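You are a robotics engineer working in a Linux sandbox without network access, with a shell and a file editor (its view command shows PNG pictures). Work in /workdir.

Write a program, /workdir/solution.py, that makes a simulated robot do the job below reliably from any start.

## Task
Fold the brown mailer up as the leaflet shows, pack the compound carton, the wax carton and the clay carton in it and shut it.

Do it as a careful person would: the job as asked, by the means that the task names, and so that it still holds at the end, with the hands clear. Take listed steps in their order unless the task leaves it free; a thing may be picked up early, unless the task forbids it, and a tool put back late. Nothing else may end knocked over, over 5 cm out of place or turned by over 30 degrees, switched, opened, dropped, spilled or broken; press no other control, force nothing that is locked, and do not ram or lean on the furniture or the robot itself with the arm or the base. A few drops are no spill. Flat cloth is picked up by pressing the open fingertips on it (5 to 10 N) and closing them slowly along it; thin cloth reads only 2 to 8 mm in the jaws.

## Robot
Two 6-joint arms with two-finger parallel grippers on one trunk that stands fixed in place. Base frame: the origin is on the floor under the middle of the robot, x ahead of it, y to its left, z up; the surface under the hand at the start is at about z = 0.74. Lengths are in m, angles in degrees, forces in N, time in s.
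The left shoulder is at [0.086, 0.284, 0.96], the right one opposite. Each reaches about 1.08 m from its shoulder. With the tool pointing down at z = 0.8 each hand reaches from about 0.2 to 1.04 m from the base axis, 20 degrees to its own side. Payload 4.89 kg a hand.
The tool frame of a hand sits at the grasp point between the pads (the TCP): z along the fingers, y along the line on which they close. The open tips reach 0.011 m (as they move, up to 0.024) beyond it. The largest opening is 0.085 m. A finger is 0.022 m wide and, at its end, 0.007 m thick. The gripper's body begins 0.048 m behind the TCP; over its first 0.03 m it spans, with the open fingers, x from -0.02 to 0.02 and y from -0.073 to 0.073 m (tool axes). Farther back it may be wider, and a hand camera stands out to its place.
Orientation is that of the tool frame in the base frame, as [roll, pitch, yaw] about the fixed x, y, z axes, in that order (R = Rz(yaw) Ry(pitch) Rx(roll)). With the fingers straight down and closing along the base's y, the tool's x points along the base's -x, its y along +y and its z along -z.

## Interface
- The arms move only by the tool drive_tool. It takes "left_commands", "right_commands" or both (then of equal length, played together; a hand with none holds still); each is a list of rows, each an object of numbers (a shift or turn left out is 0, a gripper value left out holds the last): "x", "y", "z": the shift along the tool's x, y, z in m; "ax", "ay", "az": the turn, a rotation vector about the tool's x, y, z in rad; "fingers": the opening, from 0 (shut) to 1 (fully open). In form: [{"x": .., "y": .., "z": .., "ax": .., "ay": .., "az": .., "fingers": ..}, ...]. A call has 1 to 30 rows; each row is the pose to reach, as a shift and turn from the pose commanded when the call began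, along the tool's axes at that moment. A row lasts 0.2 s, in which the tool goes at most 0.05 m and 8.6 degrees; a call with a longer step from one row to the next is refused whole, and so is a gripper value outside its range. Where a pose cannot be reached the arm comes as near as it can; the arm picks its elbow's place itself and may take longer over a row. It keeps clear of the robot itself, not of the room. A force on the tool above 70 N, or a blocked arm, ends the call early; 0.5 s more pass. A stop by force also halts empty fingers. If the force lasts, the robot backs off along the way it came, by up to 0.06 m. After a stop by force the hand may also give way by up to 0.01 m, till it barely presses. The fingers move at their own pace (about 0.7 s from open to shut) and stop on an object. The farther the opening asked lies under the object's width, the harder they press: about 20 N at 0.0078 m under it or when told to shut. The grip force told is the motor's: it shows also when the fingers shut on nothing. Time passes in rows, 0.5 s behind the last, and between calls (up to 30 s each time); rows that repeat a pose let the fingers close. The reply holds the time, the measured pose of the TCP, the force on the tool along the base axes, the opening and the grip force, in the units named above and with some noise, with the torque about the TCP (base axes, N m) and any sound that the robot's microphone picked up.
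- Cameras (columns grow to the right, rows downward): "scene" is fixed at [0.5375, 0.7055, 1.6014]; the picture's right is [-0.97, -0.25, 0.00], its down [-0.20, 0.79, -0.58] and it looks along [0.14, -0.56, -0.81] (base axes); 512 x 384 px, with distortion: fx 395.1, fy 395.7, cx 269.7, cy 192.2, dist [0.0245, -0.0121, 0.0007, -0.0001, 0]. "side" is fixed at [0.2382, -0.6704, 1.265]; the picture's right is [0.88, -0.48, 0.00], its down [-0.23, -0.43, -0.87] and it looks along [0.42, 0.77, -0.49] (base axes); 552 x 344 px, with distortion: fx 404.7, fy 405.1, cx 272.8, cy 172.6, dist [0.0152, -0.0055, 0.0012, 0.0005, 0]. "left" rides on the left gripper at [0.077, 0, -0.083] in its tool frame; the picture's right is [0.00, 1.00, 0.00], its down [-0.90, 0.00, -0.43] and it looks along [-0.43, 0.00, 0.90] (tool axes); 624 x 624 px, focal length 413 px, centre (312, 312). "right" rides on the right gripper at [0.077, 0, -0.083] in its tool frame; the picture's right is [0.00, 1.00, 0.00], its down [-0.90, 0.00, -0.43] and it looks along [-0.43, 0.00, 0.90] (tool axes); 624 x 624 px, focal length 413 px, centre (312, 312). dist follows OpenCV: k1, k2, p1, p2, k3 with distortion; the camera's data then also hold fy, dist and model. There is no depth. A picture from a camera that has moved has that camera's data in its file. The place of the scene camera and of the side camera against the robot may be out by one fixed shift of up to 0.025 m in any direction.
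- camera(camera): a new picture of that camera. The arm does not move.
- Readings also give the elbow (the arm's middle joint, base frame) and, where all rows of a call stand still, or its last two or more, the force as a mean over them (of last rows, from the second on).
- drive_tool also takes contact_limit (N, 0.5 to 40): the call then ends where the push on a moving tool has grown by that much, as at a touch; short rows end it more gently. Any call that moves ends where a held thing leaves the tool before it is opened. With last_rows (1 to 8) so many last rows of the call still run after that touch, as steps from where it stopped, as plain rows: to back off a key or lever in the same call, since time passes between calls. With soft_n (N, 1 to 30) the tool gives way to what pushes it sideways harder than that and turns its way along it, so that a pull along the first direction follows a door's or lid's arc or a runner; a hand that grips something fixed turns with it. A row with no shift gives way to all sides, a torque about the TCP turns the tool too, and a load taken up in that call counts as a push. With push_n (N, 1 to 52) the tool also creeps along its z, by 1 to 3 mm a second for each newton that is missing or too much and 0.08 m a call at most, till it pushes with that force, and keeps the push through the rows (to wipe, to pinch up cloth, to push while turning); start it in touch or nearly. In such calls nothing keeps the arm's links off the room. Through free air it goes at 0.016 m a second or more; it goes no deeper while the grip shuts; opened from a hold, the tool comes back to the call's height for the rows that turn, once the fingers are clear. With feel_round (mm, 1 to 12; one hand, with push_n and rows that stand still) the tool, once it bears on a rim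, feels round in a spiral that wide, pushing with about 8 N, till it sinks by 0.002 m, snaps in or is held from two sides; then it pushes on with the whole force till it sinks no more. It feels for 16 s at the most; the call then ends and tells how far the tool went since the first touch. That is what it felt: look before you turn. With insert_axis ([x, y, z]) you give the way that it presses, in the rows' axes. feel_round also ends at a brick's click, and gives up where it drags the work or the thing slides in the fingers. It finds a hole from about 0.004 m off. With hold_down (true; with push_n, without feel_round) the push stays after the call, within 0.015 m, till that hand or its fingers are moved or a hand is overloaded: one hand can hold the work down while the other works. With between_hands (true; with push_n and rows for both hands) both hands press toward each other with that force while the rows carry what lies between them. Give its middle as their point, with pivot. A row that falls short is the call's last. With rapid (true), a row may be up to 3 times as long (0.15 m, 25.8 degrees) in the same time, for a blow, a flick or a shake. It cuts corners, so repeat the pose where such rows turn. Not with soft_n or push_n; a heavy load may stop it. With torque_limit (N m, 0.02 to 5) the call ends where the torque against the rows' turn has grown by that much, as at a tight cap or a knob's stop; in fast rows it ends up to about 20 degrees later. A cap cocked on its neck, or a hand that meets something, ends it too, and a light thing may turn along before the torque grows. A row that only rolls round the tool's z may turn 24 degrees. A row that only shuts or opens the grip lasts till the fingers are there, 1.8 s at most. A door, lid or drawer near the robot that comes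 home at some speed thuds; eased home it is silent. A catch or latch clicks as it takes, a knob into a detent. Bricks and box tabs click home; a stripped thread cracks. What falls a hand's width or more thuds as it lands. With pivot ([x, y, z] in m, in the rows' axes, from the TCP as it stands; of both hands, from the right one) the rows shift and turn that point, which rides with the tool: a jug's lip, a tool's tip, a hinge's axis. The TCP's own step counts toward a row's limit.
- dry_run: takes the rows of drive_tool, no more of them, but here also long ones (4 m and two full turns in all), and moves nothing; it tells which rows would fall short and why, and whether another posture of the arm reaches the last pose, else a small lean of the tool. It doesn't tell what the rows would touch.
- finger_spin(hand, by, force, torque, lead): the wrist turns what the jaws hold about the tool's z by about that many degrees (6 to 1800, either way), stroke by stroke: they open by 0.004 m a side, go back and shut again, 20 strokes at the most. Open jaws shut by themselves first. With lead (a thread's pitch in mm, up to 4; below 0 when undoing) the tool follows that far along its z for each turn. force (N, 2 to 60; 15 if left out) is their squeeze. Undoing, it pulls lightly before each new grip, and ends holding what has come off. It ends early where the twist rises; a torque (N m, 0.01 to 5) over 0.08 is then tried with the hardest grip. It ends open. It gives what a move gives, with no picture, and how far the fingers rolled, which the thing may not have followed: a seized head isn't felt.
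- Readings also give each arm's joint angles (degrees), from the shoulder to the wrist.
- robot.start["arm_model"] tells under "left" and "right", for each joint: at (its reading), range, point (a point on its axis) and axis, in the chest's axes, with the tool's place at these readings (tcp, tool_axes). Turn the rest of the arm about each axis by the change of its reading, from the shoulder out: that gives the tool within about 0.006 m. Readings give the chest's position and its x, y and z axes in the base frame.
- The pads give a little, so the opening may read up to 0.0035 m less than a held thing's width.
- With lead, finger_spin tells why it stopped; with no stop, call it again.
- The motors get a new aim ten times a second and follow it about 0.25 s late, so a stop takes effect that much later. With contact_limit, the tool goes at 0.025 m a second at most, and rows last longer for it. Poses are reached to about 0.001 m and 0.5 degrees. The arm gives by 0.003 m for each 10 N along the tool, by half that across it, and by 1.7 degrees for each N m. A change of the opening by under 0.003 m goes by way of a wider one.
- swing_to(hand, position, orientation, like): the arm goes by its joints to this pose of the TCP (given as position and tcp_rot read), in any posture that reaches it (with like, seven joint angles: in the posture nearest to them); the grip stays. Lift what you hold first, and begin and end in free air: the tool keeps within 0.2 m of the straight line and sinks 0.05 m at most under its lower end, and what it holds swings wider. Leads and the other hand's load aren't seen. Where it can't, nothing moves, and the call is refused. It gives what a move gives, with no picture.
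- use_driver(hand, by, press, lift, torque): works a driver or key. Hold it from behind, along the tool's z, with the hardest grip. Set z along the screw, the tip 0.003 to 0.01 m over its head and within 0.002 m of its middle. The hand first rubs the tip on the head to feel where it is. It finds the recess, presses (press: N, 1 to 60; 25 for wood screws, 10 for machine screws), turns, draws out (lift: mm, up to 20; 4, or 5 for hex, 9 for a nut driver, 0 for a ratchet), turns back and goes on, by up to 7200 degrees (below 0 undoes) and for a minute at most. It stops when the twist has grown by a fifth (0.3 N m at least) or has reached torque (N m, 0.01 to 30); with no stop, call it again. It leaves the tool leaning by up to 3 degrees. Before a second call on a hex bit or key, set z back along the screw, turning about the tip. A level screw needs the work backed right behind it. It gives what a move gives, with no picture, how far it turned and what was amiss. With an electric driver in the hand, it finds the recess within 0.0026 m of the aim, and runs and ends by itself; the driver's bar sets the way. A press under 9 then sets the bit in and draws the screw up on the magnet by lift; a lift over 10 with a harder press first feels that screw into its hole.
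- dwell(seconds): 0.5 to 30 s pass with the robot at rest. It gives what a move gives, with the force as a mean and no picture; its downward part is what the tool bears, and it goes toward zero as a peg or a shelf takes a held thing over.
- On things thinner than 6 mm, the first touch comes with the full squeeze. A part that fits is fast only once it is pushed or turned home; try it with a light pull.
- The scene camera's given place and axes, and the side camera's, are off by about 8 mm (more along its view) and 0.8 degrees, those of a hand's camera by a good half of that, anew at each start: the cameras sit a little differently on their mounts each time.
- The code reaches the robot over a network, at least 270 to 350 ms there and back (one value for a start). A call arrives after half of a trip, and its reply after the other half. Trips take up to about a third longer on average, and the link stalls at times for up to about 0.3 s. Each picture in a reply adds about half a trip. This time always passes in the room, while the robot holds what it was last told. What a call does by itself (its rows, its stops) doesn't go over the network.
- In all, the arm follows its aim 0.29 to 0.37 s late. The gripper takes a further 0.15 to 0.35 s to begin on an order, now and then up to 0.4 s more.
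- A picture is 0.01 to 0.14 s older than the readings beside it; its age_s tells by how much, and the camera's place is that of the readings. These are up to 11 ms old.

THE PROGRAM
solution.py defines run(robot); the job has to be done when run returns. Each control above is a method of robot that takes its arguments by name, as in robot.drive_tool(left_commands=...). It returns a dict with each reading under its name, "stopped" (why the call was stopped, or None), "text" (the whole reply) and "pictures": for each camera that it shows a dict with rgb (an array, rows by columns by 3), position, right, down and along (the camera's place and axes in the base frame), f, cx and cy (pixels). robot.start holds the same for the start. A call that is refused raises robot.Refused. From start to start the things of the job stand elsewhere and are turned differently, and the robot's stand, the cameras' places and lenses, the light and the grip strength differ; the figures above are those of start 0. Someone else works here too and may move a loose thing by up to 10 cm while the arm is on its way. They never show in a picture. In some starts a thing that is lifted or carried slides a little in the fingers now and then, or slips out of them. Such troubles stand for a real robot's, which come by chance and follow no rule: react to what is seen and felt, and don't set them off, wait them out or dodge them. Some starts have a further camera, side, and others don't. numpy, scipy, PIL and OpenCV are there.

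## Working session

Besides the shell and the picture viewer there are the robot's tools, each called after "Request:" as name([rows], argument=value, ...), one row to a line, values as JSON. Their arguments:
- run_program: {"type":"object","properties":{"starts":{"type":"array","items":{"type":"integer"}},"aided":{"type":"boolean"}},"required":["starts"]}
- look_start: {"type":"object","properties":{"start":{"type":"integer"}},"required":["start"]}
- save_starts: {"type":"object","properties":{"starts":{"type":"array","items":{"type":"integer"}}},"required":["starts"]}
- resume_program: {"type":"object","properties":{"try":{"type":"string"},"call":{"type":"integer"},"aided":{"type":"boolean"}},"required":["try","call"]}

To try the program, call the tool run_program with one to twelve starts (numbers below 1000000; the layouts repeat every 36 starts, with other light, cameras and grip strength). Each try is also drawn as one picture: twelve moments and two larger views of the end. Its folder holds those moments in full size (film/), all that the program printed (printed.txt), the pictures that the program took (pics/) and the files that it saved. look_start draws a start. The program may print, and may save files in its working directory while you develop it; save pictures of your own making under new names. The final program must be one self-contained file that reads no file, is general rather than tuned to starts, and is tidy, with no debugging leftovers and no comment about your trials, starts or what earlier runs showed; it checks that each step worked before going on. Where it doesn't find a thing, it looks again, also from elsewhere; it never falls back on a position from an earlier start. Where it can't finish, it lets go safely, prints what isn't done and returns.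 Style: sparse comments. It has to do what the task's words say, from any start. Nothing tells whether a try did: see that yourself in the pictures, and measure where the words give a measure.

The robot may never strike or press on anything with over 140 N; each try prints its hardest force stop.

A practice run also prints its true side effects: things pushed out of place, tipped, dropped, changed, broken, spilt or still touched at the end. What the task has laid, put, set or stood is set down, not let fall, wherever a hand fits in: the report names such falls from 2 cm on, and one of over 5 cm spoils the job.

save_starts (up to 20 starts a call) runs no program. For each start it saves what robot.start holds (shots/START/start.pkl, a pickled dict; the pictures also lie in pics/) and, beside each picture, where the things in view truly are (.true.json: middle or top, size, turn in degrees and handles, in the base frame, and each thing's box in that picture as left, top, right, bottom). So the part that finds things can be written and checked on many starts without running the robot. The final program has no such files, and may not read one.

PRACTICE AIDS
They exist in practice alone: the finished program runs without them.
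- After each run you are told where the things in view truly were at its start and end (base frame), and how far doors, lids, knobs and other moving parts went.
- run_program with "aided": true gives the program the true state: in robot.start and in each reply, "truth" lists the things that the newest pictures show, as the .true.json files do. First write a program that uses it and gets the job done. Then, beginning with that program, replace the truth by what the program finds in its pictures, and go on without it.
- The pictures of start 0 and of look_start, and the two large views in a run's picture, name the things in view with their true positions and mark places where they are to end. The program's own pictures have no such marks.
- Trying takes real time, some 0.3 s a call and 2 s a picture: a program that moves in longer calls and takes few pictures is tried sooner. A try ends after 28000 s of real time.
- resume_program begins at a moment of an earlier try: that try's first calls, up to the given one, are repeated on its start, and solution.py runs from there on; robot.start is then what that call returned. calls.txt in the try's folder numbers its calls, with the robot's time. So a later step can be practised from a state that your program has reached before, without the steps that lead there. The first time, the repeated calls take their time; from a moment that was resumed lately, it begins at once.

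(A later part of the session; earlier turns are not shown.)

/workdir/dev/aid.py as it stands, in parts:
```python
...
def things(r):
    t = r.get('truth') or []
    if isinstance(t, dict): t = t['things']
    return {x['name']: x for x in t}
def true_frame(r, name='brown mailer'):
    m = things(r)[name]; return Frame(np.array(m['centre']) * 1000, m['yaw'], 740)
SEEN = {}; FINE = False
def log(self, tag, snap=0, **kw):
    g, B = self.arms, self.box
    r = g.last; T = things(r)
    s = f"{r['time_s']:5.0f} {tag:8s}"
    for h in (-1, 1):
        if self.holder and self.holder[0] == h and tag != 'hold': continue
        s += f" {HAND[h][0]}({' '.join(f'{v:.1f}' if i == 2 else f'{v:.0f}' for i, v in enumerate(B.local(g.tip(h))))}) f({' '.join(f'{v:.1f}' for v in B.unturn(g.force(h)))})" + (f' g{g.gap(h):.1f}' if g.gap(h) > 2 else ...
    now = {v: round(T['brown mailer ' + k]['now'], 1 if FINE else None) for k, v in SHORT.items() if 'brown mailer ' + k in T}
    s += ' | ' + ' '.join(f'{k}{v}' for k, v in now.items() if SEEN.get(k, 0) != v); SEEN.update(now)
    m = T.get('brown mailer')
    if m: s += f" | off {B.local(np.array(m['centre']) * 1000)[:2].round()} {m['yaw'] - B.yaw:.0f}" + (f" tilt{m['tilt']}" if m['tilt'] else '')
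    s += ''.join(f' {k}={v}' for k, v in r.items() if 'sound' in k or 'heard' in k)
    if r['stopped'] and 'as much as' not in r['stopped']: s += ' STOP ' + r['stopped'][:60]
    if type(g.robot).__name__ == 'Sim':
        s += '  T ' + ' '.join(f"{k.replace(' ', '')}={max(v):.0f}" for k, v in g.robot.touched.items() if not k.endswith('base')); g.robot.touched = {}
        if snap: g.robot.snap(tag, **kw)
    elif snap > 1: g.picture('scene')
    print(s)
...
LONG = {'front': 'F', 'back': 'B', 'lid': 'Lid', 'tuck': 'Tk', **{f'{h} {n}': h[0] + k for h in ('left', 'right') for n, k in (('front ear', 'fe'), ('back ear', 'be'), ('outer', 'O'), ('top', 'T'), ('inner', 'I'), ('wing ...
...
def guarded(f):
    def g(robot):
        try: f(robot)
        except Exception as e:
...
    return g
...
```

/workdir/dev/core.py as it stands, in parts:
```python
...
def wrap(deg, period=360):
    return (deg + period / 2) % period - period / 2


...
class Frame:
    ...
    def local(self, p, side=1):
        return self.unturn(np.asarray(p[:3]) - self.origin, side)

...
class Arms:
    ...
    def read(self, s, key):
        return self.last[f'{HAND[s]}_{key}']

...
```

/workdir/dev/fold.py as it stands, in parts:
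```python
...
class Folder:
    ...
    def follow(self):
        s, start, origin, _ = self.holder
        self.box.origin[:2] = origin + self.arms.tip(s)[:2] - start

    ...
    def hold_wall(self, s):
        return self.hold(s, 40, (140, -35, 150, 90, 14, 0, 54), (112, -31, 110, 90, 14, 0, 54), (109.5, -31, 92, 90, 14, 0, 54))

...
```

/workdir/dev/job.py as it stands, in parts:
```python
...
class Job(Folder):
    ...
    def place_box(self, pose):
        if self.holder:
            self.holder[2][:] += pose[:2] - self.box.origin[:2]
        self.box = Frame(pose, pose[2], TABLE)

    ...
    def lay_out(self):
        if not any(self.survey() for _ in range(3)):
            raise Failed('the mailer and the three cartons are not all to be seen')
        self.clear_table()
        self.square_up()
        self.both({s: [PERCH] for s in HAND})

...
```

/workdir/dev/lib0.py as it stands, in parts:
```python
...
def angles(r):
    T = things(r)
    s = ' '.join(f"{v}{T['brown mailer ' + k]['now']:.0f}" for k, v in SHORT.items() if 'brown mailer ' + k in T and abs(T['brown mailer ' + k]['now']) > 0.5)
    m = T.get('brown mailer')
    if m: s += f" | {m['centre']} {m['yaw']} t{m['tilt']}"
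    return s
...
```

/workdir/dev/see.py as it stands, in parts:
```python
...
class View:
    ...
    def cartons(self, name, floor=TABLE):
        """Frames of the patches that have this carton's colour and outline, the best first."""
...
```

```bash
                if inside and abs(inside[0] - first) < 10 and abs(inside[1] - 3) < 63 - length / 2 and abs(inside[2]) < 12:
                    break
            else:
                raise Failed(f'the {name} carton does not lie in its place')
            if first != last:
                self.push_aside(s, inside[0], last, width)
            self.go(s, PERCH)

    def close(self):
        for s in HAND:
            self.take_hold(-s, self.hold_wall)
            self.bend(s, lambda: self.wing(s), {HAND[s] + ' wing': 88}, FACING)
            self.go(s, PERCH)
        self.bend(-1, lambda: self.tuck(-1), {'tuck': 46}, FACING)
        self.go(-1, PERCH)
        self.let_go()
        self.look(1)
        self.shut(-1)
        self.expect({'lid': 90, 'tuck': 90}, 3)
        self.look(1)
        if not any(self.press_lid(-1) for _ in range(2)):
            raise Failed('the lid does not go down')
        self.look(1)

    def give_up(self):
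        for s in HAND:
            name = min(CARTONS, key=lambda name: abs(CARTONS[name][1] - self.arms.gap(s)))
            if self.arms.asked[s] == 0 and self.arms.gap(s) > 25:
                self.put_down(s, name)
        self.let_go()
        for s in HAND:
            self.arms.go(s, self.arms.moved(s, [0, 0, max(0, TABLE + 200 - self.arms.aim[s][2])]), contact_limit=15)


def run(robot):
    job = Job(robot)
    steps = [('laying the blank out', job.lay_out), ('folding', job.fold), ('packing', job.pack), ('shutting', job.close)]
    try:
        while steps:
            steps[0][1]()
            steps.pop(0)
    except (Failed, robot.Refused) as why:
        print(f"Not done: {', '.join(name for name, _ in steps)} ({why}).")
        try:
            job.give_up()
        except (Failed, robot.Refused) as why:
            print(f'The hands are not clear: {why}.')
E
python3 - <<'E'
s = open('/workdir/dev/see.py').read()
s = s.replace("return x[:3], {**angles, **dict(zip(loose, x[3:]))}, good, good / max(1, sum(p[4] for p in pairs))", "return x[:3], {**angles, **dict(zip(loose, x[3:]))}, good / max(40, sum(p[4] for p in pairs))")
open('/workdir/dev/see.py', 'w').write(s)
s = open('/workdir/dev/aid.py').read()
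s = s[:s.index('Job.log = log')] + '''Folder.log = log
LONG = {'front': 'F', 'back': 'B', 'lid': 'Lid', 'tuck': 'Tk', **{f'{h} {n}': h[0] + k for h in ('left', 'right') for n, k in (('front ear', 'fe'), ('back ear', 'be'), ('outer', 'O'), ('top', 'T'), ('inner', 'I'), ('wing', 'W'))}}
def is_sim(j): return type(j.arms.robot).__name__ == 'Sim'
def true_angles(j):
    T = things(j.arms.last); now = dict(SEEN); now.update({v: T['brown mailer ' + k]['now'] for k, v in SHORT.items() if 'brown mailer ' + k in T})
    return {n: now.get(k, 0) for n, k in LONG.items()}
def guarded(f):
    def g(robot):
        try: f(robot)
        except Exception as e:
            import traceback; print('EXC', repr(e)[:300], [(t.name, t.lineno) for t in traceback.extract_tb(e.__traceback__)][2:])
    return g
run = guarded(run)
'''
open('/workdir/dev/aid.py', 'w').write(s)
E
cat > simaid.py <<'E'
def sim_locate(self, views, bent=()):
    if self.holder: self.follow()
    self.place_box(true_frame(self.arms.last).pose); self.angles = true_angles(self); return True
class FakeView:
    def __init__(s, j): s.j = j
    def cartons(s, name, floor=TABLE):
        f = true_frame(s.j.arms.last, name + ' carton'); f.origin[2] = floor; return [(0, f)]
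def sim_survey(self):
    self.views_from(HIGH); v = self.views_from((160, 600, 330, 90)); self.arms.move({s: [ROOM(s, 200, 600, 330, 0, 10)] for s in HAND}); self.views_from((150, 600, 330, -90, 25))
    import os
    self.box = true_frame(self.arms.last); self.spot_cartons(v, CARTONS); edge = 1000 * float(os.environ.get('EDGE', .42))
    self.goal = Frame((np.clip(edge + 160, 540, 645), 0), -90, TABLE)
    self.room = np.minimum(distance_to((np.abs(GRID[..., 1]) > 560) | (GRID[..., 0] > edge + 560)), GRID[..., 0] - edge + 25); return True
Job.locate, Job.survey, Job.view = sim_locate, sim_survey, lambda self, s: FakeView(self)
E
cat > b.sh <<'E'
#!/bin/bash
# b.sh tail [real]: build dev/t.py (or solution.py)
cd /workdir/dev
if [ "$2" = real ]; then cat core.py see.py fold.py job.py aid.py $1 > ../solution.py; else cat core.py see.py fold.py job.py aid.py simaid.py $1 > ${OUT:-t.py}; fi
E
cat > s.sh <<'E'
#!/bin/bash
export OMP_NUM_THREADS=1 OPENBLAS_NUM_THREADS=1 OUT=/tmp/t$$.py; cd /workdir; dev/b.sh $1; python3 dev/sim.py $OUT ${2:-6}; cp $OUT dev/t.py
E
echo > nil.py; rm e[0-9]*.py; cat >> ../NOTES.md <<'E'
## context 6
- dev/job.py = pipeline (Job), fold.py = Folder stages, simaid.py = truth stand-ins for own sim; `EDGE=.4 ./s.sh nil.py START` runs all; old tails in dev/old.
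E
(EDGE=0.37 timeout 560 ./s.sh nil.py 18 > /tmp/a.txt 2>&1 & EDGE=0.47 timeout 560 ./s.sh nil.py 14 > /tmp/b.txt 2>&1; wait); cut -c1-200 /tmp/a.txt | head -150; echo; cut -c1-200 /tmp/b.txt | head -40
```

```text
   16 carton compound |  | off [0. 0.] 0  T 
   20 grasp    l(-386 52 4.4) f(0.0 0.0 -0.6) g35.6 |  | off [0. 0.] 0  T l:compoundcarton=10
   20 park compound [512. 418.] spare 10 l(-386 52 4.4) f(0.0 0.0 -0.6) g35.6 |  | off [0. 0.] 0  T 
   24 set      l(-460 63 4.4) f(0.3 0.0 0.1) g35.6 |  | off [0. 0.] 0  T l:compoundcarton=10
   30 carton wax |  | off [0. 0.] 0  T l:compoundcarton=10
   34 grasp    r(319 -52 4.3) f(0.0 0.0 -0.6) g49.6 |  | off [0. 0.] 0  T r:waxcarton=10
   34 park wax [ 636. -422.] spare 10 r(319 -52 4.3) f(0.0 0.0 -0.6) g49.6 |  | off [0. 0.] 0  T 
   38 set      r(389 39 3.8) f(-0.1 0.1 0.1) g49.6 |  | off [0. 0.] 0  T r:waxcarton=11
   48 pressed  l(-124 36 3.6) f(-2.1 -2.2 16.8) r(125 16 3.6) f(1.3 -3.2 16.5) |  | off [0. 0.] 0  T r:waxcarton=10 r:rightouterwall=14 l:leftouterwall=16
   51 slid     l(-122 35 3.6) f(4.8 -3.2 16.6) r(126 18 3.6) f(5.6 2.9 16.5) |  | off [10. -1.] 2  T l:leftouterwall=20 r:rightouterwall=16
   61 hold     l(10 45 4.9) f(0.4 0.7 45.0) |  | off [-0. -0.] 0  T l:leftouterwall=12 r:rightouterwall=12
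   69 edge     r(40 -154 0.2) f(0.4 -10.6 0.2) |  | off [0. 0.] 0  T r:frontwall=2
   71 lift20   r(40 -150 25.7) f(0.8 -10.8 -0.0) | F19 | off [0. 1.] 0  T r:frontwall=3
   73 lift40   r(40 -136 49.6) f(1.3 -9.9 4.4) | F40 | off [0. 1.] 0  T r:frontwall=3
   75 lift60   r(40 -114 67.0) f(1.1 -7.3 8.0) | F61 | off [0. 2.] 0  T r:frontwall=3
   77 lift80   r(39 -88 75.6) f(0.7 -3.7 10.2) | F81 | off [0. 2.] 0  T r:frontwall=3
   78 lifted   r(40 -141 72.6) f(0.0 0.0 0.0) | F36 | off [0. 2.] 0  T r:frontwall=3
   83 f135     r(40 -34 50.6) f(0.1 -2.5 1.1) | F131 | off [0. 2.] 0  T r*:frontwall=2 r:frontwall=3
   85 f145     r(40 -25 43.5) f(0.1 -2.7 2.2) | F140 lfe-1 rfe-1 | off [0. 2.] 0  T r:frontwall=4
   86 f155     r(40 -19 36.3) f(0.4 -5.4 6.9) | F148 lfe-6 rfe-6 | off [0. 2.] 0  T r:frontwall=9
   88 done     r(50 -120 70.0) f(0.0 0.0 -0.0) | F85 lfe0 rfe0 | off [0. 2.] 0  T r:frontwall=8
  102 hold     l(-10 -8 3.5) f(1.3 2.3 49.6) g85.1 | F84 | off [-0. -1.] 0  T 
  110 edge     r(101 292 0.7) f(6.7 0.7 0.0) | F83 | off [0. 0.] 1  T r:tuckflap=4
  112 lift22   r(98 276 83.8) f(6.4 0.5 -1.3) | B16 Lid9 | off [0. 0.] 1  T r:tuckflap=4
  114 lift44   r(97 230 155.2) f(6.8 0.9 -1.1) | B38 Lid10 Tk1 | off [-1.  0.] 1  T r:tuckflap=4 r*:tuckflap=1
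  116 lift62   r(96 174 197.2) f(7.2 0.8 -1.2) | B57 Lid8 Tk0 | off [-1.  0.] 2  T r:tuckflap=4 r*:tuckflap=2
  117 lifted   r(118 247 135.5) f(0.0 0.0 0.0) | B18 Lid-1 | off [-1.  0.] 2  T r:tuckflap=3 r*:tuckflap=1
  122 b100     | F82 B91 Lid7 Tk1 | off [-1.  0.] 2  T r*:tuckflap=2
  124 rest     r(82 276 109.0) f(0.3 -0.0 -0.1) | B36 Lid-1 Tk0 | off [-1.  0.] 2  T r*:tuckflap=1
  135 hold     l(-225 0 4.0) f(1.4 1.4 44.8) g75.1 r(83 276 109.0) f(0.0 0.0 -0.0) | lT-1 lI1 | off [-1.  0.] 2  T l:leftinnerwall=11
  139 b115     r(20 -5 129.2) f(0.5 0.7 1.0) | F81 B121 Lid5 | off [-1.  0.] 2  T l:leftinnerwall=11 r*:tuckflap=2 r:lid=2 r:tuckflap=3
  141 slid     r(-30 40 56.1) f(0.1 1.4 1.9) | B126 Lid1 | off [-1.  0.] 2  T l:leftinnerwall=11 r:lid=4 r:backwall=5
  142 b145     r(-30 24 44.1) f(0.3 2.4 2.2) | B142 lbe-2 rbe-2 | off [-1. -1.] 1  T l:leftinnerwall=11 r:backwall=4
  144 b156     r(-31 18 36.4) f(0.9 5.6 8.7) | B149 lbe-8 rbe-8 | off [-1. -2.] 1  T l:leftinnerwall=11 r:backwall=11
  149 done     | B82 Lid0 lbe0 rbe0 | off [-1. -2.] 1  T l:leftinnerwall=11 r:backwall=9 r:lid=3 r:tuckflap=0
  166 hold     l(-45 -5 5.2) f(0.9 0.8 40.0) | F80 B81 lT0 lI0 | off [-0. -0.] 0  T l:leftinnerwall=11
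  173 e90      r(113 28 30.0) f(1.4 0.5 0.0) | B92 rbe87 | off [-1. -1.] 0  T r*:rightbackear=16 l*:lid=1 r:rightbackear=9
  175 e160     r(67 48 30.1) f(1.1 -1.1 0.6) | B68 rbe150 | off [-1. -1.] 0  T r:rightbackear=2 r*:rightbackear=2
  177 ear      r(200 20 49.9) f(0.0 0.0 0.0) | rbe86 | off [-1. -1.] 0  T r*:rightbackear=1 r:rightbackear=1
  181 e90      r(114 -28 30.0) f(1.5 -0.4 0.1) | F92 rfe87 rbe85 | off [-1.  1.] 0  T r*:rightfrontear=17 l*:frontwall=2 r:rightfrontear=9
  183 e160     r(67 -48 30.2) f(1.0 1.3 0.5) | F70 rfe153 | off [-1.  0.] 0  T r:rightfrontear=2 r*:rightfrontear=2
  185 ear      r(200 -20 50.0) f(0.0 0.0 0.0) | rfe87 | off [-1.  0.] 0  T r*:rightfrontear=2 r:rightfrontear=1
  204 hold     r(45 -5 5.2) f(-0.9 0.8 40.0) | F71 B69 | off [-1. -0.] 0  T 
  211 e90      l(-113 28 30.0) f(-1.3 0.4 0.0) | F72 B92 lbe89 | off [-0.  0.] 1  T l*:leftbackear=2 l:leftbackear=2
  213 e160     l(-66 48 30.1) f(-1.0 -1.1 0.6) | B69 rfe86 lbe150 rbe84 | off [-0.  0.] 0  T l:leftbackear=2 l*:leftbackear=2
  215 ear      l(-200 20 49.9) f(0.0 0.0 0.0) | lbe86 | off [-0.  0.] 0  T l*:leftbackear=1 l:leftbackear=2
  219 e90      l(-113 -28 30.0) f(-1.3 -0.4 0.1) | F92 lfe89 | off [-0.  0.] 0  T l*:leftfrontear=2 l:leftfrontear=2
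  221 e160     l(-66 -48 30.2) f(-1.0 1.3 0.4) | F72 lfe151 lbe85 | off [-0.  0.] 0  T l:leftfrontear=2 l*:leftfrontear=2
  223 ear      l(-200 -20 49.9) f(0.0 0.0 0.0) | lfe86 | off [-0.  0.] 0  T l*:leftfrontear=2 l:leftfrontear=1
  235 edge     l(-274 -0 -0.0) f(-7.7 -0.0 0.1) |  | off [0. 0.] 0  T l:leftinnerwall=1
  237 lift25   l(-268 0 33.7) f(-7.8 -0.1 1.3) | lO3 lT9 lI9 | off [ 1. -0.] 0  T l:leftinnerwall=3
  239 lift50   l(-246 0 60.2) f(-6.4 -0.3 4.3) | lO0 lT14 lI37 | off [ 1. -0.] 0  T l:leftinnerwall=3
  240 lift75   l(-213 1 74.3) f(-3.2 -0.2 7.1) | lT9 lI70 | off [ 1. -0.] 0  T l:leftinnerwall=2
  242 lifted   l(-265 0 69.4) f(0.0 0.0 0.0) | lT-1 lI27 | off [ 1. -0.] 0  T l:leftinnerwall=2
  249 o90      l(-66 -10 98.5) f(-1.4 0.1 2.5) | F73 lfe100 lbe99 lO93 lT10 lI58 | off [ 1. -0.] 0  T l*:leftinnerwall=2 l:leftinnerwall=2
  252 back     | lfe87 rfe85 lbe86 lO47 lT1 lI33 | off [ 1. -0.] 0  T l:leftinnerwall=2 l*:leftinnerwall=0
  268 hold     l(-45 -5 5.2) f(1.0 0.8 40.0) | lfe86 rbe83 lO43 lT0 lI32 | off [-0. -0.] 0  T 
  278 edge     r(274 0 -0.0) f(7.6 0.0 0.1) | lbe85 | off [0. 0.] 0  T r:rightinnerwall=2
  280 lift25   r(268 0 33.7) f(7.8 -0.1 1.3) | rO4 rT9 rI9 | off [-1.  0.] 0  T r:rightinnerwall=3
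  282 lift50   r(245 0 60.1) f(6.3 -0.6 4.2) | F74 rO0 rT14 rI37 | off [-1.  0.] 1  T r:rightinnerwall=3
  283 lift75   r(213 0 74.3) f(3.2 -0.8 7.0) | rT9 rI70 | off [-1.  0.] 1  T r:rightinnerwall=2
  284 lifted   r(265 -0 69.4) f(0.0 0.0 0.0) | rT-1 rI27 | off [-1.  0.] 1  T r:rightinnerwall=2
  292 o90      r(67 -10 98.4) f(1.4 -0.3 2.5) | rfe101 rbe99 rO93 rT10 lI31 rI58 | off [-2.  0.] 1  T r*:rightinnerwall=2 r:rightinnerwall=2
  295 back     | rfe88 rbe86 rO47 rT1 rI33 | off [-1.  0.] 1  T r:rightinnerwall=2 r*:rightinnerwall=0
  307 ears     l(-113 0 80.5) f(0.0 0.1 0.7) g85.5 | B70 lfe85 rfe87 lbe84 rO46 rT0 | off [0. 0.] 0  T l:leftfrontear=1 l:leftbackear=2
  309 drawn    l(-99 1 72.4) f(1.0 -4.8 22.7) g49.6 | F90 B84 lfe106 lbe103 | off [-1.  1.] -1  T l:leftfrontear=8 l:leftbackear=18
  312 ears     l(-113 -0 76.2) f(-0.1 0.4 0.3) g85.5 | F85 B83 lfe85 lbe84 rbe85 lO42 rI32 | off [-1.  1.] -1  T l:leftfrontear=5 l:leftbackear=13
  314 drawn    l(-101 1 71.5) f(-1.4 -1.1 11.1) g63.5 | F92 B92 Lid-3 lfe110 rfe89 lbe106 rbe89 | off [0. 1.] -1  T l:leftbackear=7 l:leftfrontear=6 l*:lid=1
  316 hold     l(-101 1 70.9) f(0.0 0.9 25.0) g64.4 | lfe109 lbe105 | off [0. 1.] -1  T l:leftfrontear=14 l*:lid=1 l:leftbackear=12
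  321 o90      r(139 -10 81.6) f(0.8 -0.1 0.4) g64.3 | rfe90 rbe90 rO81 rT3 rI36 | off [0. 0.] 0  T l:leftfrontear=14 l*:lid=1 l:leftbackear=11 r*:rightinnerwall=0 r:rightinnerwall=1
  325 r90      r(85 -10 61.6) f(4.3 -0.2 4.8) g63.6 | lfe108 lbe104 rO85 rT12 rI89 | off [-1.  0.] 0  T l:leftfrontear=14 l*:lid=1 l:leftbackear=11 r:rightinnerwall=3 r:rightouterwall=4
  326 r130     r(87 -10 39.2) f(1.1 0.0 4.2) g51.0 | rO86 rT11 rI121 | off [-1.  0.] 0  T l:leftfrontear=14 l*:lid=1 l:leftbackear=11 r:rightouterwall=5 r:rightinnerwall=3
  328 r160     r(96 -10 30.0) f(-3.4 0.1 0.9) g27.9 | lfe107 rO90 rT12 rI144 rW-2 | off [-1.  0.] 0  T l:leftfrontear=14 l*:lid=1 l:leftbackear=12 r:rightouterwall=10 r:rightinnerwall=12
  329 r180     r(103 -10 28.2) f(-4.7 0.1 -2.0) g12.3 | Lid-2 lfe106 lbe102 rO91 rT35 rI139 | off [0. 0.] 0  T l:leftfrontear=14 l*:lid=0 l:leftbackear=12 r:rightinnerwall=6 r:rightouterwall=4
  335 down     r(106 -9 15.9) f(3.8 0.3 6.3) g10.3 | F91 B91 Lid0 lfe88 lbe87 rT41 lI30 rI136 rW0 | off [1. 1.] 0  T l:leftfrontear=12 l*:lid=1 l:leftbackear=11 r:rightouterwall=5 r:rightinnerwall=3
      !! 335.1 right hand body geom 1 touches right wall top 2.9N
  337 pushed   r(104 -7 5.5) f(6.7 -6.4 52.0) g11.3 | F86 B89 lfe87 lbe86 rO90 rT91 rI89 | off [0. 2.] 0 heard=click, click  T r:rightouterwall=11 r:rightinnerwall=3 r*:rightwalltop=22
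  339 seated   | B88 rT90 rI90 | off [-0.  2.] 0  T r:rightouterwall=7 r*:rightwalltop=18 r:rightinnerwall=0
  344 o90      l(-139 -10 81.5) f(-0.9 -0.0 0.3) g64.3 | B87 lfe89 lbe89 lO82 lT2 lI35 | off [0. 0.] 0  T r:rightouterwall=3 r*:rightwalltop=7 r:rightinnerwall=1 l*:leftinnerwall=0 l:leftinnerwall=1
  348 r90      l(-84 -10 60.8) f(-0.6 0.0 2.6) g62.4 | lfe90 lbe90 lO90 lT13 lI85 | off [0. 0.] 0  T l:leftinnerwall=2 r:rightouterwall=2 r*:rightwalltop=7 r:rightinnerwall=1
  349 r130     l(-87 -10 38.5) f(-0.1 0.1 2.2) g50.0 | lO89 lT11 lI121 | off [0. 0.] 0  T l:leftinnerwall=1 r:rightouterwall=2 r*:rightwalltop=6 r:rightinnerwall=1 l:leftouterwall=4
  351 r160     l(-96 -10 30.3) f(2.1 0.1 1.9) g28.1 | lO90 lT13 lI143 | off [-1.  0.] 0  T l:leftouterwall=3 l:leftinnerwall=2 r:rightouterwall=2 r*:rightwalltop=6 r:rightinnerwall=2
  352 r180     l(-104 -10 28.5) f(4.0 0.2 -0.5) g12.5 | F87 lO91 lT30 | off [-1.  0.] 0  T l:leftouterwall=5 l:leftinnerwall=7 r:rightouterwall=2 r*:rightwalltop=6 r:rightinnerwall=2
  357 down     l(-105 -9 15.3) f(-2.3 0.5 4.3) g9.9 | F89 B89 rO89 lT41 rT85 lI137 rI89 | off [-1.  0.] 0  T l:leftouterwall=5 l:leftinnerwall=4 r*:rightwalltop=8 r:rightinnerwall=0
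      !! 357.5 left hand body geom 1 touches left wall top 2.0N
  360 pushed   l(-104 -7 5.5) f(-7.0 -6.1 52.0) g11.3 | lO90 lT91 lI89 | off [-0.  1.] 0 heard=click, click  T l:leftouterwall=11 l:leftinnerwall=2 l*:leftwalltop=20
  361 seated   | lT90 lI90 | off [0. 1.] 0  T l:leftouterwall=8 l*:leftwalltop=18 l:leftinnerwall=0
  369 carton compound | F88 lO89 lT85 lI89 | off [0. 0.] 0  T l:leftouterwall=1 l*:leftwalltop=7
  372 grasp    l(-420 -15 4.3) f(0.0 0.0 -0.6) g35.6 | B88 | off [0. 0.] 0  T l:compoundcarton=10
  384 set      l(-32 3 7.4) f(0.4 0.5 0.3) g35.6 | F87 | off [0. 0.] 0  T l:compoundcarton=10
  388 inside compound -32 3 0 |  | off [0. 0.] 0  T l:compoundcarton=10
  393 aside    l(-32 3 9.1) f(0.2 0.0 0.1) |  | off [0. 0.] 0  T l*:compoundcarton=1
  398 carton wax |  | off [0. 0.] 0  T 
  402 grasp    r(424 79 4.4) f(0.0 -0.0 -0.6) g49.6 | B87 | off [0. 0.] 0  T r:waxcarton=11
  414 set      r(32 3 7.0) f(0.0 0.3 0.1) g49.6 | F86 | off [0. 0.] 0  T r:waxcarton=11
  417 inside wax 32 3 0 |  | off [0. 0.] 0  T r:waxcarton=10
  422 aside    r(18 3 9.0) f(-0.2 0.0 0.1) |  | off [0. 0.] 0  T r*:waxcarton=1
  427 carton clay |  | off [0. 0.] 0  T 
  431 grasp    r(475 -56 4.4) f(0.0 -0.0 -0.6) g44.6 | B86 | off [0. 0.] 0  T r:claycarton=10
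  443 set      r(-7 3 7.2) f(0.1 -0.5 0.2) g44.6 |  | off [0. 0.] 0  T r:claycarton=10
  447 inside clay -7 3 0 |  | off [0. 0.] 0  T r:claycarton=10 r*:compoundcarton=1 r*:waxcarton=0
  457 hold     l(-109 -31 76.2) f(-2.4 0.9 39.7) g57.4 | lO90 | off [ 1. -0.] 0  T l:leftwalltop=10
  465 w90      r(105 61 128.1) f(3.6 1.2 0.5) g71.2 | B91 Lid6 rW91 | off [ 2. -1.] 0  T l:leftwalltop=10 r*:rightlidwing=4 r:rightlidwing=4
  468 w160     r(60 63 127.7) f(1.8 -0.5 -0.5) g17.5 | B89 Lid-1 rW163 | off [ 3. -1.] 0  T l:leftwalltop=10 r:rightlidwing=4 r:lid=3
  471 wing     | B88 Lid0 rW94 | off [ 5. -0.] 0  T l:leftwalltop=10 r:lid=1 r:rightlidwing=2
  488 hold     r(109 -31 76.2) f(2.2 0.4 40.8) g57.5 | B87 lO89 rO90 rW93 | off [-1. -0.] 0  T l:leftwalltop=10 r:rightwalltop=13
  496 w90      l(-105 61 128.3) f(-3.6 1.2 0.5) g71.2 | B91 Lid6 lW92 | off [-2. -1.] 0  T r:rightwalltop=14 l*:leftlidwing=4 l:leftlidwing=4
  499 w160     l(-59 63 127.9) f(-1.8 -0.5 -0.5) g17.5 | B90 Lid-1 lW163 | off [-3. -1.] 0  T l:leftlidwing=4 r:rightwalltop=10 l:lid=2
  502 wing     | B88 Lid0 lW94 | off [-5. -1.] 0  T l:lid=1 l:leftlidwing=2 r:rightwalltop=10
  511 grip     | Lid3 Tk-1 rW92 | off [-3.  0.] 0  T r:rightwalltop=10 r:rightouterwall=10 l:tuckflap=7
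  514 bent     l(-10 82 214.8) f(-1.3 -0.9 9.1) g2.3 | B86 Lid4 Tk77 rO89 | off [-5. 27.] 0  T l:tuckflap=26 r:rightouterwall=19
  517 tuck     | B91 Lid1 Tk39 lW93 | off [-5. 25.] 0  T l:tuckflap=38 r:table=12
Not done: shutting (an arm fell short).
robot 530s, real 49s, calls 297, fmax 53

   16 carton compound |  | off [0. 0.] 0  T 
   20 grasp    l(-42 -359 4.4) f(0.0 0.0 -0.6) g35.6 |  | off [0. 0.] 0  T l:compoundcarton=10
   20 park compound [584. 418.] spare 10 l(-42 -359 4.4) f(0.0 0.0 -0.6) g35.6 |  | off [0. 0.] 0  T 
   24 set      l(-89 -435 4.4) f(-0.3 0.4 0.3) g35.6 |  | off [0. 0.] 0  T l:compoundcarton=10
   30 carton clay |  | off [0. 0.] 0  T l:compoundcarton=10
   34 grasp    r(232 285 4.4) f(-0.0 -0.0 -0.6) g44.6 |  | off [0. 0.] 0  T r:claycarton=10
   34 park clay [ 576. -418.] spare 10 r(232 285 4.4) f(-0.0 -0.0 -0.6) g44.6 |  | off [0. 0.] 0  T 
   38 set      r(271 319 4.1) f(-0.1 0.0 0.1) g44.6 |  | off [0. 0.] 0  T r:claycarton=11
   47 pressed  l(-85 -66 4.0) f(1.4 -2.1 16.7) r(84 117 4.1) f(3.4 -0.1 16.6) |  | off [0. 0.] 0  T r:claycarton=10 r:backwall=17 l:frontwall=16
   54 slid     l(-85 -64 3.9) f(-1.4 2.9 16.2) r(83 118 4.1) f(0.5 -0.3 16.5) |  | off [-24.  51.] -32  T l:frontwall=18 r:backwall=19
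   63 pressed  l(-90 -62 4.1) f(2.6 -2.7 16.9) r(89 112 4.1) f(3.2 -0.1 16.6) |  | off [0. 0.] 0  T l:frontwall=13 r:backwall=17
   69 slid     l(-90 -58 3.9) f(-2.2 5.4 16.2) r(88 113 4.1) f(0.5 -0.5 16.5) |  | off [-25.  53.] -30  T l:frontwall=19 r:backwall=21
   78 pressed  l(-99 -52 4.1) f(1.6 -3.0 16.9) r(97 102 4.1) f(2.9 -0.8 16.6) |  | off [0. 0.] 0  T l:frontwall=13 r:backwall=17
   85 slid     l(-98 -49 4.0) f(-1.0 3.5 16.7) r(97 104 4.1) f(-0.1 -0.4 16.6) |  | off [-15.  29.] -18  T r:backwall=20 r:rightbackear=7 l:frontwall=16
   94 pressed  l(-119 -14 4.1) f(0.3 -2.4 16.8) r(118 65 4.0) f(2.9 -1.4 16.6) |  | off [0. 0.] 0  T l:frontwall=13 r:backwall=13 r:rightbackear=16 l:leftouterwall=17 r:rightouterwall=1
  100 slid     l(-118 -11 4.0) f(-0.0 6.5 16.8) r(118 66 4.0) f(-0.0 -2.1 16.3) |  | off [-2.  8.] -16  T l:leftouterwall=21 r:rightbackear=17 r:rightouterwall=8 r:backwall=5
  108 pressed  l(-124 11 3.7) f(-0.9 -3.0 16.7) r(124 40 3.7) f(2.1 -2.4 16.4) |  | off [-0.  1.] 0  T l:leftouterwall=17 r:rightbackear=12 r:rightouterwall=17
  112 slid     l(-123 14 3.6) f(0.5 6.5 16.6) r(124 40 3.7) f(0.9 -3.2 16.3) |  | off [-2.  8.] -8  T l:leftouterwall=22 r:rightouterwall=20
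  120 pressed  l(-125 19 3.6) f(-0.8 -3.2 17.0) r(124 33 3.6) f(1.6 -3.0 16.6) |  | off [0. 0.] 0  T l:leftouterwall=13 r:rightouterwall=14
  122 slid     l(-124 23 3.6) f(-0.0 7.7 17.0) r(124 31 3.6) f(1.5 -6.5 16.6) |  | off [-1.  5.] -4  T l:leftouterwall=14 r:rightouterwall=13
  131 pressed  l(-125 23 3.6) f(-1.3 -3.1 17.1) r(125 29 3.6) f(1.7 -2.9 16.8) |  | off [0. 0.] 0  T l:leftouterwall=10 r:rightouterwall=11
  133 slid     l(-124 27 3.6) f(-0.1 7.8 17.1) r(125 28 3.6) f(1.1 -5.8 16.8) |  | off [-1.  4.] -3  T l:leftouterwall=11 r:rightouterwall=11
  142 pressed  l(-125 23 3.6) f(-1.7 -3.4 17.2) r(125 29 3.6) f(2.0 -2.7 16.8) |  | off [0. 0.] 0  T l:leftouterwall=10 r:rightouterwall=11
  144 slid     l(-124 27 3.6) f(-0.2 7.8 17.2) r(125 28 3.6) f(1.2 -5.8 16.8) |  | off [-1.  4.] -3  T l:leftouterwall=11 r:rightouterwall=11
  152 pressed  l(-125 23 3.6) f(-1.9 -2.6 17.1) r(125 29 3.6) f(2.2 -2.9 16.8) |  | off [0. 0.] 0  T l:leftouterwall=10 r:rightouterwall=11
  154 slid     l(-124 27 3.6) f(-0.2 7.8 17.1) r(125 28 3.6) f(1.3 -5.9 16.8) |  | off [-1.  4.] -3  T l:leftouterwall=11 r:rightouterwall=11
  163 pressed  l(-125 23 3.6) f(-2.2 -3.0 17.2) r(125 29 3.6) f(2.5 -3.1 16.9) |  | off [0. 0.] 0  T l:leftouterwall=10 r:rightouterwall=11
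  165 slid     l(-124 27 3.6) f(-0.3 7.8 17.1) r(125 28 3.6) f(1.4 -5.9 16.8) |  | off [-1.  4.] -2  T l:leftouterwall=11 r:rightouterwall=11
  176 hold     l(10 45 4.9) f(0.2 0.8 45.0) |  | off [-0. -0.] 0  T l:leftouterwall=7 r:rightouterwall=7
  184 edge     r(40 -155 0.1) f(0.4 -10.6 0.1) |  | off [0. 0.] 0  T r:frontwall=2
  185 lift20   r(40 -150 25.7) f(0.8 -10.8 -0.1) | F19 | off [0. 1.] 0  T r:frontwall=3
  187 lift40   r(40 -136 49.6) f(1.4 -9.9 4.4) | F40 | off [0. 1.] 0  T r:frontwall=3
  189 lift60   r(40 -114 67.0) f(1.4 -7.3 8.0) | F61 | off [0. 2.] 0  T r:frontwall=3
  191 lift80   r(40 -88 75.6) f(1.2 -3.7 10.2) | F81 | off [0. 2.] 0  T r:frontwall=3
  192 lifted   r(40 -142 72.6) f(0.0 0.0 0.0) | F36 | off [0. 2.] 0  T r:frontwall=3
  198 f135     r(40 -34 50.6) f(0.1 -2.5 1.1) | F131 | off [0. 2.] 0  T r:frontwall=3 r*:frontwall=2
  199 f145     r(40 -25 43.5) f(0.1 -2.8 2.2) | F140 lfe-1 rfe-1 | off [0. 2.] 0  T r:frontwall=4
  200 f155     r(40 -19 36.3) f(0.4 -5.5 6.9) | F148 lfe-6 rfe-6 | off [0. 2.] 0  T r:frontwall=9
  202 done     r(50 -120 70.0) f(0.0 0.0 -0.0) | F85 lfe0 rfe0 | off [0. 2.] 0  T r:frontwall=8
  216 hold     l(-10 -8 3.5) f(1.1 2.4 49.6) g85.1 | F84 | off [-0. -1.] 0  T 
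```

```bash
cd /workdir; cut -c1-190 runs/023_start6/printed.txt | head -30; grep -h "slid \|pressed" runs/01[12]_start6/printed.txt runs/009*/printed.txt | cut -c1-170; tail -12 /tmp/b.txt | cut -c1-200; grep '!!' /tmp/b.txt
```

```text
  518 w90      r(105 61 128.9) f(0.8 0.5 0.2) g71.2 | Lid3 lbe90 rbe90 lO90 rO90 lT93 rT92 lI86 rI87 rW84 | off [0. 0.] 0 tilt2
  522 w160     r(59 63 127.7) f(1.4 -1.4 -0.2) g16.6 | Lid-3 rW161 | off [0. 0.] 0 tilt1
  526 wing     | F91 B91 Lid-1 Tk1 rW88 | off [-1.  0.] 0
  540 hold     r(110 -31 75.7) f(-2.3 -1.7 39.9) g58.2 | rfe90 | off [-0.  1.] 0
  547 w90      l(-105 60 128.7) f(-2.0 0.2 0.4) g71.5 | lI87 lW86 | off [0. 0.] 0 tilt1
  550 w160     l(-60 62 128.8) f(-1.7 -0.2 0.2) g16.3 | Lid-2 lW161 | off [0. 0.] 0 tilt1
  555 wing     | Lid-1 lW88 | off [0. 0.] 0
  561 grip     | Lid-2 | off [0. 1.] 0
  566 bent     l(-10 80 214.5) f(-1.9 -2.0 2.2) g3.2 | B85 Lid-9 Tk90 | off [0. 1.] 0
  570 tuck     l(-11 7 266.2) f(-0.2 0.1 -1.2) g60.1 | B90 Lid1 Tk46 | off [0. 1.] 0
  584 l40      l(-1 -14 166.3) f(-2.0 -1.5 2.5) g70.4 r(200 -20 138.9) f(-0.3 -1.1 0.1) | B91 Lid38 Tk77 rI88 | off [0. 0.] 0
  590 fence    l(-0 -14 165.5) f(-0.1 -1.4 2.9) g70.4 r(2 82 54.3) f(1.6 2.3 1.4) | Lid39 Tk75 | off [0. 1.] 0
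  593 l55      l(-1 -26 133.4) f(-1.3 -3.7 3.7) g47.2 r(2 81 54.1) f(0.7 1.9 2.2) | Lid52 Tk111 | off [0. 2.] -1
  596 l70      l(-0 -40 101.6) f(0.2 -2.3 1.3) g49.7 r(2 81 53.6) f(0.1 2.0 1.1) | Lid68 Tk105 lW89 rW89 | off [0. 2.] 0
  599 l73      l(-0 -58 117.9) f(-0.2 0.5 2.6) g70.9 r(2 81 53.4) f(0.1 -0.0 0.0) | Lid70 Tk104 | off [0. 2.] -1
  603 l91      l(0 -62 83.3) f(0.0 2.8 5.9) g73.3 r(2 81 53.4) f(-0.1 -0.0 0.0) | F90 Lid84 Tk95 | off [ 1. -9.] -1
  607 shut     r(203 112 127.4) f(-0.1 0.1 0.1) |  | off [  0. -10.] -1
{'comp': (-65.0, -8.0, 12.0, 90), 'wax ': (57.0, -10.0, 11.0, 88), 'clay': (-14.0, -33.0, 11.0, 83)}
    9 pressed  l(-125 -1 3.4) f(-1.3 -4.2 17.7) r(125 2 3.5) f(1.2 -4.2 16.9) |  | off [-1. -0.] 0
   11 slid     l(-127 3 3.5) f(-3.5 7.5 15.9) r(126 5 3.4) f(1.3 2.3 16.2) | lT1 rT1 | off [-3. 13.] -1
    9 pressed  l(-125 -1 3.8) f(0.6 -0.7 11.4) r(125 2 3.5) f(1.0 -3.8 12.1) |  | off [0. 0.] 0
   12 slid     l(-127 1 3.5) f(-3.0 5.5 10.9) r(126 3 3.6) f(1.4 0.7 10.3) |  | off [-3. 13.] -1
  113 slid     r(-30 39 57.5) f(-0.3 1.4 1.8) | B128 Lid1 | off [-1.  2.] 1
    9 pressed  l(-125 -1 3.7) f(-0.3 0.2 9.0) r(125 2 3.8) f(1.0 -2.9 8.6) |  | off [-1. -0.] 0
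   11 slid     l(-126 -0 3.7) f(-0.8 3.4 6.5) r(126 3 3.7) f(0.7 0.6 7.2) |  | off [-3. 16.] -1
   95 slid     l(-225 0 3.7) f(10.5 -2.3 45.2) r(83 274 48.8) f(0.2 -1.2 -0.1) |  | off [-0.  2.] 0
  579 w90      r(105 61 128.2) f(3.6 1.2 0.5) g71.2 | B91 Lid6 rW91 | off [ 2. -1.] 0  T l:leftwalltop=10 r*:rightlidwing=4 r:rightlidwing=4
  582 w160     r(60 63 127.8) f(1.8 -0.5 -0.5) g17.5 | B89 Lid-1 rW163 | off [ 3. -1.] 0  T l:leftwalltop=10 r:rightlidwing=4 r:lid=3
  585 wing     | B88 Lid0 rW94 | off [ 4. -1.] 0  T l:leftwalltop=10 r:lid=1 r:rightlidwing=2
  602 hold     r(109 -31 76.1) f(2.2 0.3 40.8) g57.5 | B87 lO89 rO90 rW93 | off [-1. -0.] 0  T l:leftwalltop=10 r:rightwalltop=13
  610 w90      l(-105 61 128.2) f(-3.4 1.2 0.4) g71.1 | B91 Lid5 lW90 | off [-2. -1.] 0  T r:rightwalltop=13 l*:leftlidwing=4 l:leftlidwing=4
  613 w160     l(-59 63 127.9) f(-1.8 -0.5 -0.5) g17.5 | B90 Lid-1 lW162 | off [-2. -0.] 0  T l:leftlidwing=3 r:rightwalltop=10 l:lid=2
  616 wing     | B88 Lid0 lW94 | off [-4. -0.] 0  T l:lid=1 l:leftlidwing=3 r:rightwalltop=10
  624 grip     l(-10 70 246.4) f(-1.0 -0.6 9.9) | Lid2 Tk1 lW93 rW92 | off [-2. -0.] 0  T r:rightwalltop=10 r:rightouterwall=10 l:tuckflap=7
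  628 bent     l(-10 82 213.2) f(-0.4 0.3 7.4) g2.3 | B85 Lid-3 Tk91 rO89 | off [-2.  1.] 0 tilt5  T l:tuckflap=38 r:rightouterwall=13
  631 tuck     | B91 Lid0 Tk48 | off [-3. -0.] 0  T l:tuckflap=14 r:table=12 r:rightouterwall=4
Not done: shutting (an arm fell short).
robot 644s, real 64s, calls 371, fmax 53
      !! 449.6 right hand body geom 1 touches right wall top 2.4N
      !! 472.0 left hand body geom 1 touches left wall top 2.3N
```

```bash
cd /workdir/dev; sed -i 's/(112, -31, 110, 90, 14, 0, 54), (109.5, -31, 92, 90, 14, 0, 54)/(110, -31, 110, 90, 14, 0, 54), (107, -31, 92, 90, 14, 0, 54)/' fold.py
python3 - <<'E'
s = open('aid.py').read()
s = s.replace("    print(s)\n", "    say(s)\n").replace("SEEN = {}; FINE = False", "SEEN = {}; FINE = False\nsay = print")
s = s.replace("    if m: s += f\" | off", "    if m and B: s += f\" | off")
open('aid.py', 'w').write(s)
E
cat > realaid.py <<'E'
import pickle, time
def say(s):
    with open('log.txt', 'a') as f: f.write(s + '\n')
HELP = True
REC, NPIC, SHARE = [], [0], []
def counted(self, s, f=Job.view):
    v = f(self, s); v.n = NPIC[0]; NPIC[0] += 1; v.side = s; return v
Job.view = counted
def noted(*a, f=fit_mailer, **k):
    r = f(*a, **k); SHARE.append(round(r[2], 2)); return r
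fit_mailer = noted
def logged_locate(self, views, bent=(), f=Job.locate):
    if self.holder: self.follow()
    rec = dict(n=[v.n for v in views], side=[v.side for v in views], pose=self.box.pose, angles=dict(self.angles), slack=dict(self.slack), bent=list(bent), mounts=self.mounts, time=self.arms.last['time_s'])
    SHARE.clear(); t0 = time.process_time(); ok = f(self, views, bent)
    if things(self.arms.last).get('brown mailer'):
        t, A = true_frame(self.arms.last), true_angles(self); rec.update(true=t.pose, true_angles=A)
        e = np.r_[t.local(self.box.origin)[:2], wrap(self.box.yaw - t.yaw)]; e0 = np.r_[t.local(np.r_[rec['pose'][:2], 0])[:2], wrap(rec['pose'][2] - t.yaw)]
        wrong = {LONG[n]: (round(self.angles[n]), round(A[n])) for n in A if n in bent or abs(self.angles[n] - A[n]) > 12}
        bad = not ok or np.abs(e[:2]).max() > 3.5 or abs(e[2]) > 1.8
        say(f"{rec['time']:5.0f} LOOK {rec['n']} {SHARE} {time.process_time() - t0:.1f}s prior {e0} err {e} {wrong or ''} {'BAD' * int(bad)}")
        if HELP:
            if bad: self.place_box(t.pose); ok = True
            self.angles.update({n: A[n] for n in A if abs(self.angles[n] - A[n]) > 12})
    else: say(f"{rec['time']:5.0f} LOOK {rec['n']} {SHARE} {self.box.pose} { {LONG[n]: round(self.angles[n]) for n in bent} or ''}")
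    REC.append(rec); pickle.dump(REC, open('looks.pkl', 'wb'))
    return ok
Job.locate = logged_locate
def logged_spot(self, views, names, f=Job.spot_cartons):
    f(self, views, names); T = things(self.arms.last); s = ''
    for n in names:
        c = self.cartons.get(n)
        if c and n + ' carton' in T: t = true_frame(self.arms.last, n + ' carton'); s += f' {n} {c.pose} err {np.r_[c.origin[:2] - t.origin[:2], wrap(c.yaw - t.yaw, 180)]}'
        else: s += f' {n} {c and c.pose}'
    say(f"{self.arms.last['time_s']:5.0f} SPOT {[v.n for v in views]}{s}")
Job.spot_cartons = logged_spot
def logged_move(self, paths, f=Arms.move, **k):
    r = f(self, paths, **k)
    if self.last['stopped'] and 'as much as' not in self.last['stopped'] and not k.get('contact_limit'): say(f"      stop {self.last['stopped'][:90]}")
    if self.last.get('heard'): say(f"      heard {self.last['heard']}")
    return r
Arms.move = logged_move
E
cat > lay_only.py <<'E'
def run(robot):
    j = Job(robot); j.lay_out(); print('goal', j.goal.pose, 'box', j.box.pose, j.arms.last['time_s'])
run = guarded(run)
E
sed -i 's/cat core.py see.py fold.py job.py aid.py $1 > ..\/solution.py/cat core.py see.py fold.py job.py aid.py realaid.py $1 > ..\/solution.py/' b.sh; ./b.sh lay_only.py real
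(MU_CARD=0.4 EDGE=0.37 timeout 560 ./s.sh nil.py 18 > /tmp/a.txt 2>&1 & MU_CARD=0.4 EDGE=0.47 timeout 560 ./s.sh nil.py 14 > /tmp/b.txt 2>&1; wait); for f in /tmp/a.txt /tmp/b.txt; do grep '!!\|slid ' $f | cut -c1-150; tail -n 14 $f | cut -c1-180; done
```

```text
   51 slid     l(-122 36 3.6) f(3.6 -2.3 16.6) r(125 18 3.6) f(4.2 2.3 16.5) |  | off [5. 0.] 1  T l:leftouterwall=17 r:rightouterwall=16
  141 slid     r(-30 39 55.2) f(0.0 0.0 -0.0) |  | off [-6.  3.] 6  T l:leftinnerwall=11
  189 slid     r(-30 40 55.9) f(0.3 1.2 1.8) | B127 Lid1 | off [0. 0.] 0  T l:leftinnerwall=11 r:lid=4 r:backwall=4
      !! 264.5 left out of reach 0.012 q=[-36.  16.   0. 164. 162.  28.  47.]
      !! 383.5 right hand body geom 1 touches right wall top 8.3N
      !! 405.9 left hand body geom 1 touches left wall top 3.0N
  495 inside clay -7 3 0 |  | off [0. 0.] 0  T r:claycarton=10 r*:compoundcarton=0 r*:waxcarton=1
  505 hold     l(-107 -31 76.9) f(-2.4 0.9 39.7) g57.4 | lO90 | off [ 1. -0.] 0  T l:leftwalltop=10
  513 w90      r(105 61 128.2) f(3.7 1.2 0.5) g71.2 | B91 Lid6 rW92 | off [ 3. -1.] -1  T l:leftwalltop=10 r*:rightlidwing=4 r:rightlidwing=4
  516 w160     r(60 63 127.8) f(2.0 0.5 -0.4) g17.8 | B88 Lid1 rW162 | off [ 3. -1.] 0  T l:leftwalltop=11 r:rightlidwing=4 r*:lid=1 r:lid=3
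  519 wing     | B87 Lid0 rW94 | off [ 5. -0.] 0  T l:leftwalltop=10 r:lid=2 r:rightlidwing=2 r*:lid=1
  536 hold     r(107 -31 76.8) f(2.1 0.9 39.9) g57.4 | B86 lO89 rO90 rW93 | off [-1. -0.] 0  T l:leftwalltop=10 r:rightwalltop=13
  544 w90      l(-105 61 128.1) f(-3.6 1.2 0.5) g71.2 | B91 Lid6 lW92 | off [-3. -2.] 0  T r:rightwalltop=13 l*:leftlidwing=4 l:leftlidwing=4
  547 w160     l(-60 63 127.7) f(-2.1 0.2 -0.6) g17.8 | B88 Lid2 lW162 | off [-3. -1.] 0  T l:leftlidwing=4 r:rightwalltop=10 l:lid=3
  550 wing     | B87 Lid0 lW94 rW92 | off [-5. -1.] 0  T l:lid=2 l:leftlidwing=2 r:rightwalltop=10
  559 grip     l(-10 70 242.8) f(-1.9 -5.2 5.7) | B89 Lid1 lW93 | off [-2. -1.] 0  T r:rightwalltop=10 l:tuckflap=9
  562 bent     l(-10 81 212.6) f(-2.1 -1.6 3.6) g2.3 | B85 Lid-11 Tk93 rbe91 | off [-3.  0.] 0  T l:tuckflap=27 r:rightwalltop=11 r:rightouterwall=14
  565 tuck     | B91 Lid0 Tk49 rbe90 | off [-4.  0.] 0  T l:tuckflap=12 r:rightouterwall=11
Not done: shutting (an arm fell short).
robot 577s, real 61s, calls 321, fmax 56
   54 slid     l(-85 -64 4.0) f(-0.4 3.7 16.5) r(83 117 4.1) f(-1.2 -1.8 16.5) |  | off [-6.  9.] -6  T l:frontwall=18 r:backwall=19
   68 slid     l(-118 -6 4.1) f(3.1 5.7 16.5) r(118 61 4.1) f(-2.3 -1.9 16.7) |  | off [-1.  4.] -5  T l:leftouterwall=20 r:rightbackear=4 r:rightoute
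  158 slid     r(-30 40 56.1) f(0.1 1.4 1.9) | B126 Lid1 | off [-2. -1.] 2  T l:leftinnerwall=11 r:lid=3 r:backwall=4
      !! 352.5 right hand body geom 1 touches right wall top 3.4N
      !! 374.9 left hand body geom 1 touches left wall top 2.0N
  464 inside clay -7 3 0 |  | off [0. 0.] 0  T r:claycarton=10 r*:compoundcarton=0 r*:waxcarton=0
  474 hold     l(-107 -31 77.0) f(-2.4 1.0 39.7) g57.4 | lO90 | off [ 1. -0.] 0  T l:leftwalltop=10
  482 w90      r(106 61 128.1) f(3.7 1.2 0.5) g71.2 | B91 Lid6 rW91 | off [ 2. -2.] -1  T l:leftwalltop=11 r*:rightlidwing=4 r:rightlidwing=4
  484 w160     r(60 63 127.7) f(2.1 0.4 -0.5) g17.8 | B88 Lid2 rW162 | off [ 3. -1.] 0  T l:leftwalltop=11 r:rightlidwing=4 r:lid=3
  488 wing     | B87 Lid0 rW94 | off [ 4. -1.] 0  T l:leftwalltop=10 r:lid=1 r:rightlidwing=2
  505 hold     r(107 -31 76.7) f(2.2 0.5 39.8) g57.4 | B86 lO89 rO90 rW93 | off [-2. -0.] 0  T l:leftwalltop=10 r:rightwalltop=13
  513 w90      l(-105 61 128.2) f(-3.6 1.2 0.5) g71.2 | B91 Lid6 lW91 | off [-2. -1.] 0  T r:rightwalltop=13 l*:leftlidwing=4 l:leftlidwing=4
  515 w160     l(-60 63 127.8) f(-2.1 0.3 -0.6) g17.8 | B88 Lid2 lW162 | off [-3. -1.] 0  T l:leftlidwing=4 r:rightwalltop=10 l:lid=3
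  519 wing     | B87 Lid0 lW94 rW92 | off [-4. -1.] 0  T l:lid=2 l:leftlidwing=2 r:rightwalltop=10
  527 grip     l(-10 69 242.7) f(-1.2 5.6 4.3) | B89 Lid1 Tk-1 lW93 | off [-3.  0.] 0  T r:rightwalltop=10 l:tuckflap=10
  531 bent     l(-10 81 212.7) f(-1.8 -1.5 4.5) g2.4 | B85 Lid-11 Tk93 rbe91 | off [-4.  1.] 0  T l:tuckflap=13 r:rightwalltop=11 r:rightouterwall=16
  534 tuck     | B91 Lid0 Tk49 rbe90 | off [-5.  1.] 0  T l:tuckflap=10 r:rightouterwall=11
Not done: shutting (an arm fell short).
robot 547s, real 60s, calls 306, fmax 53
```

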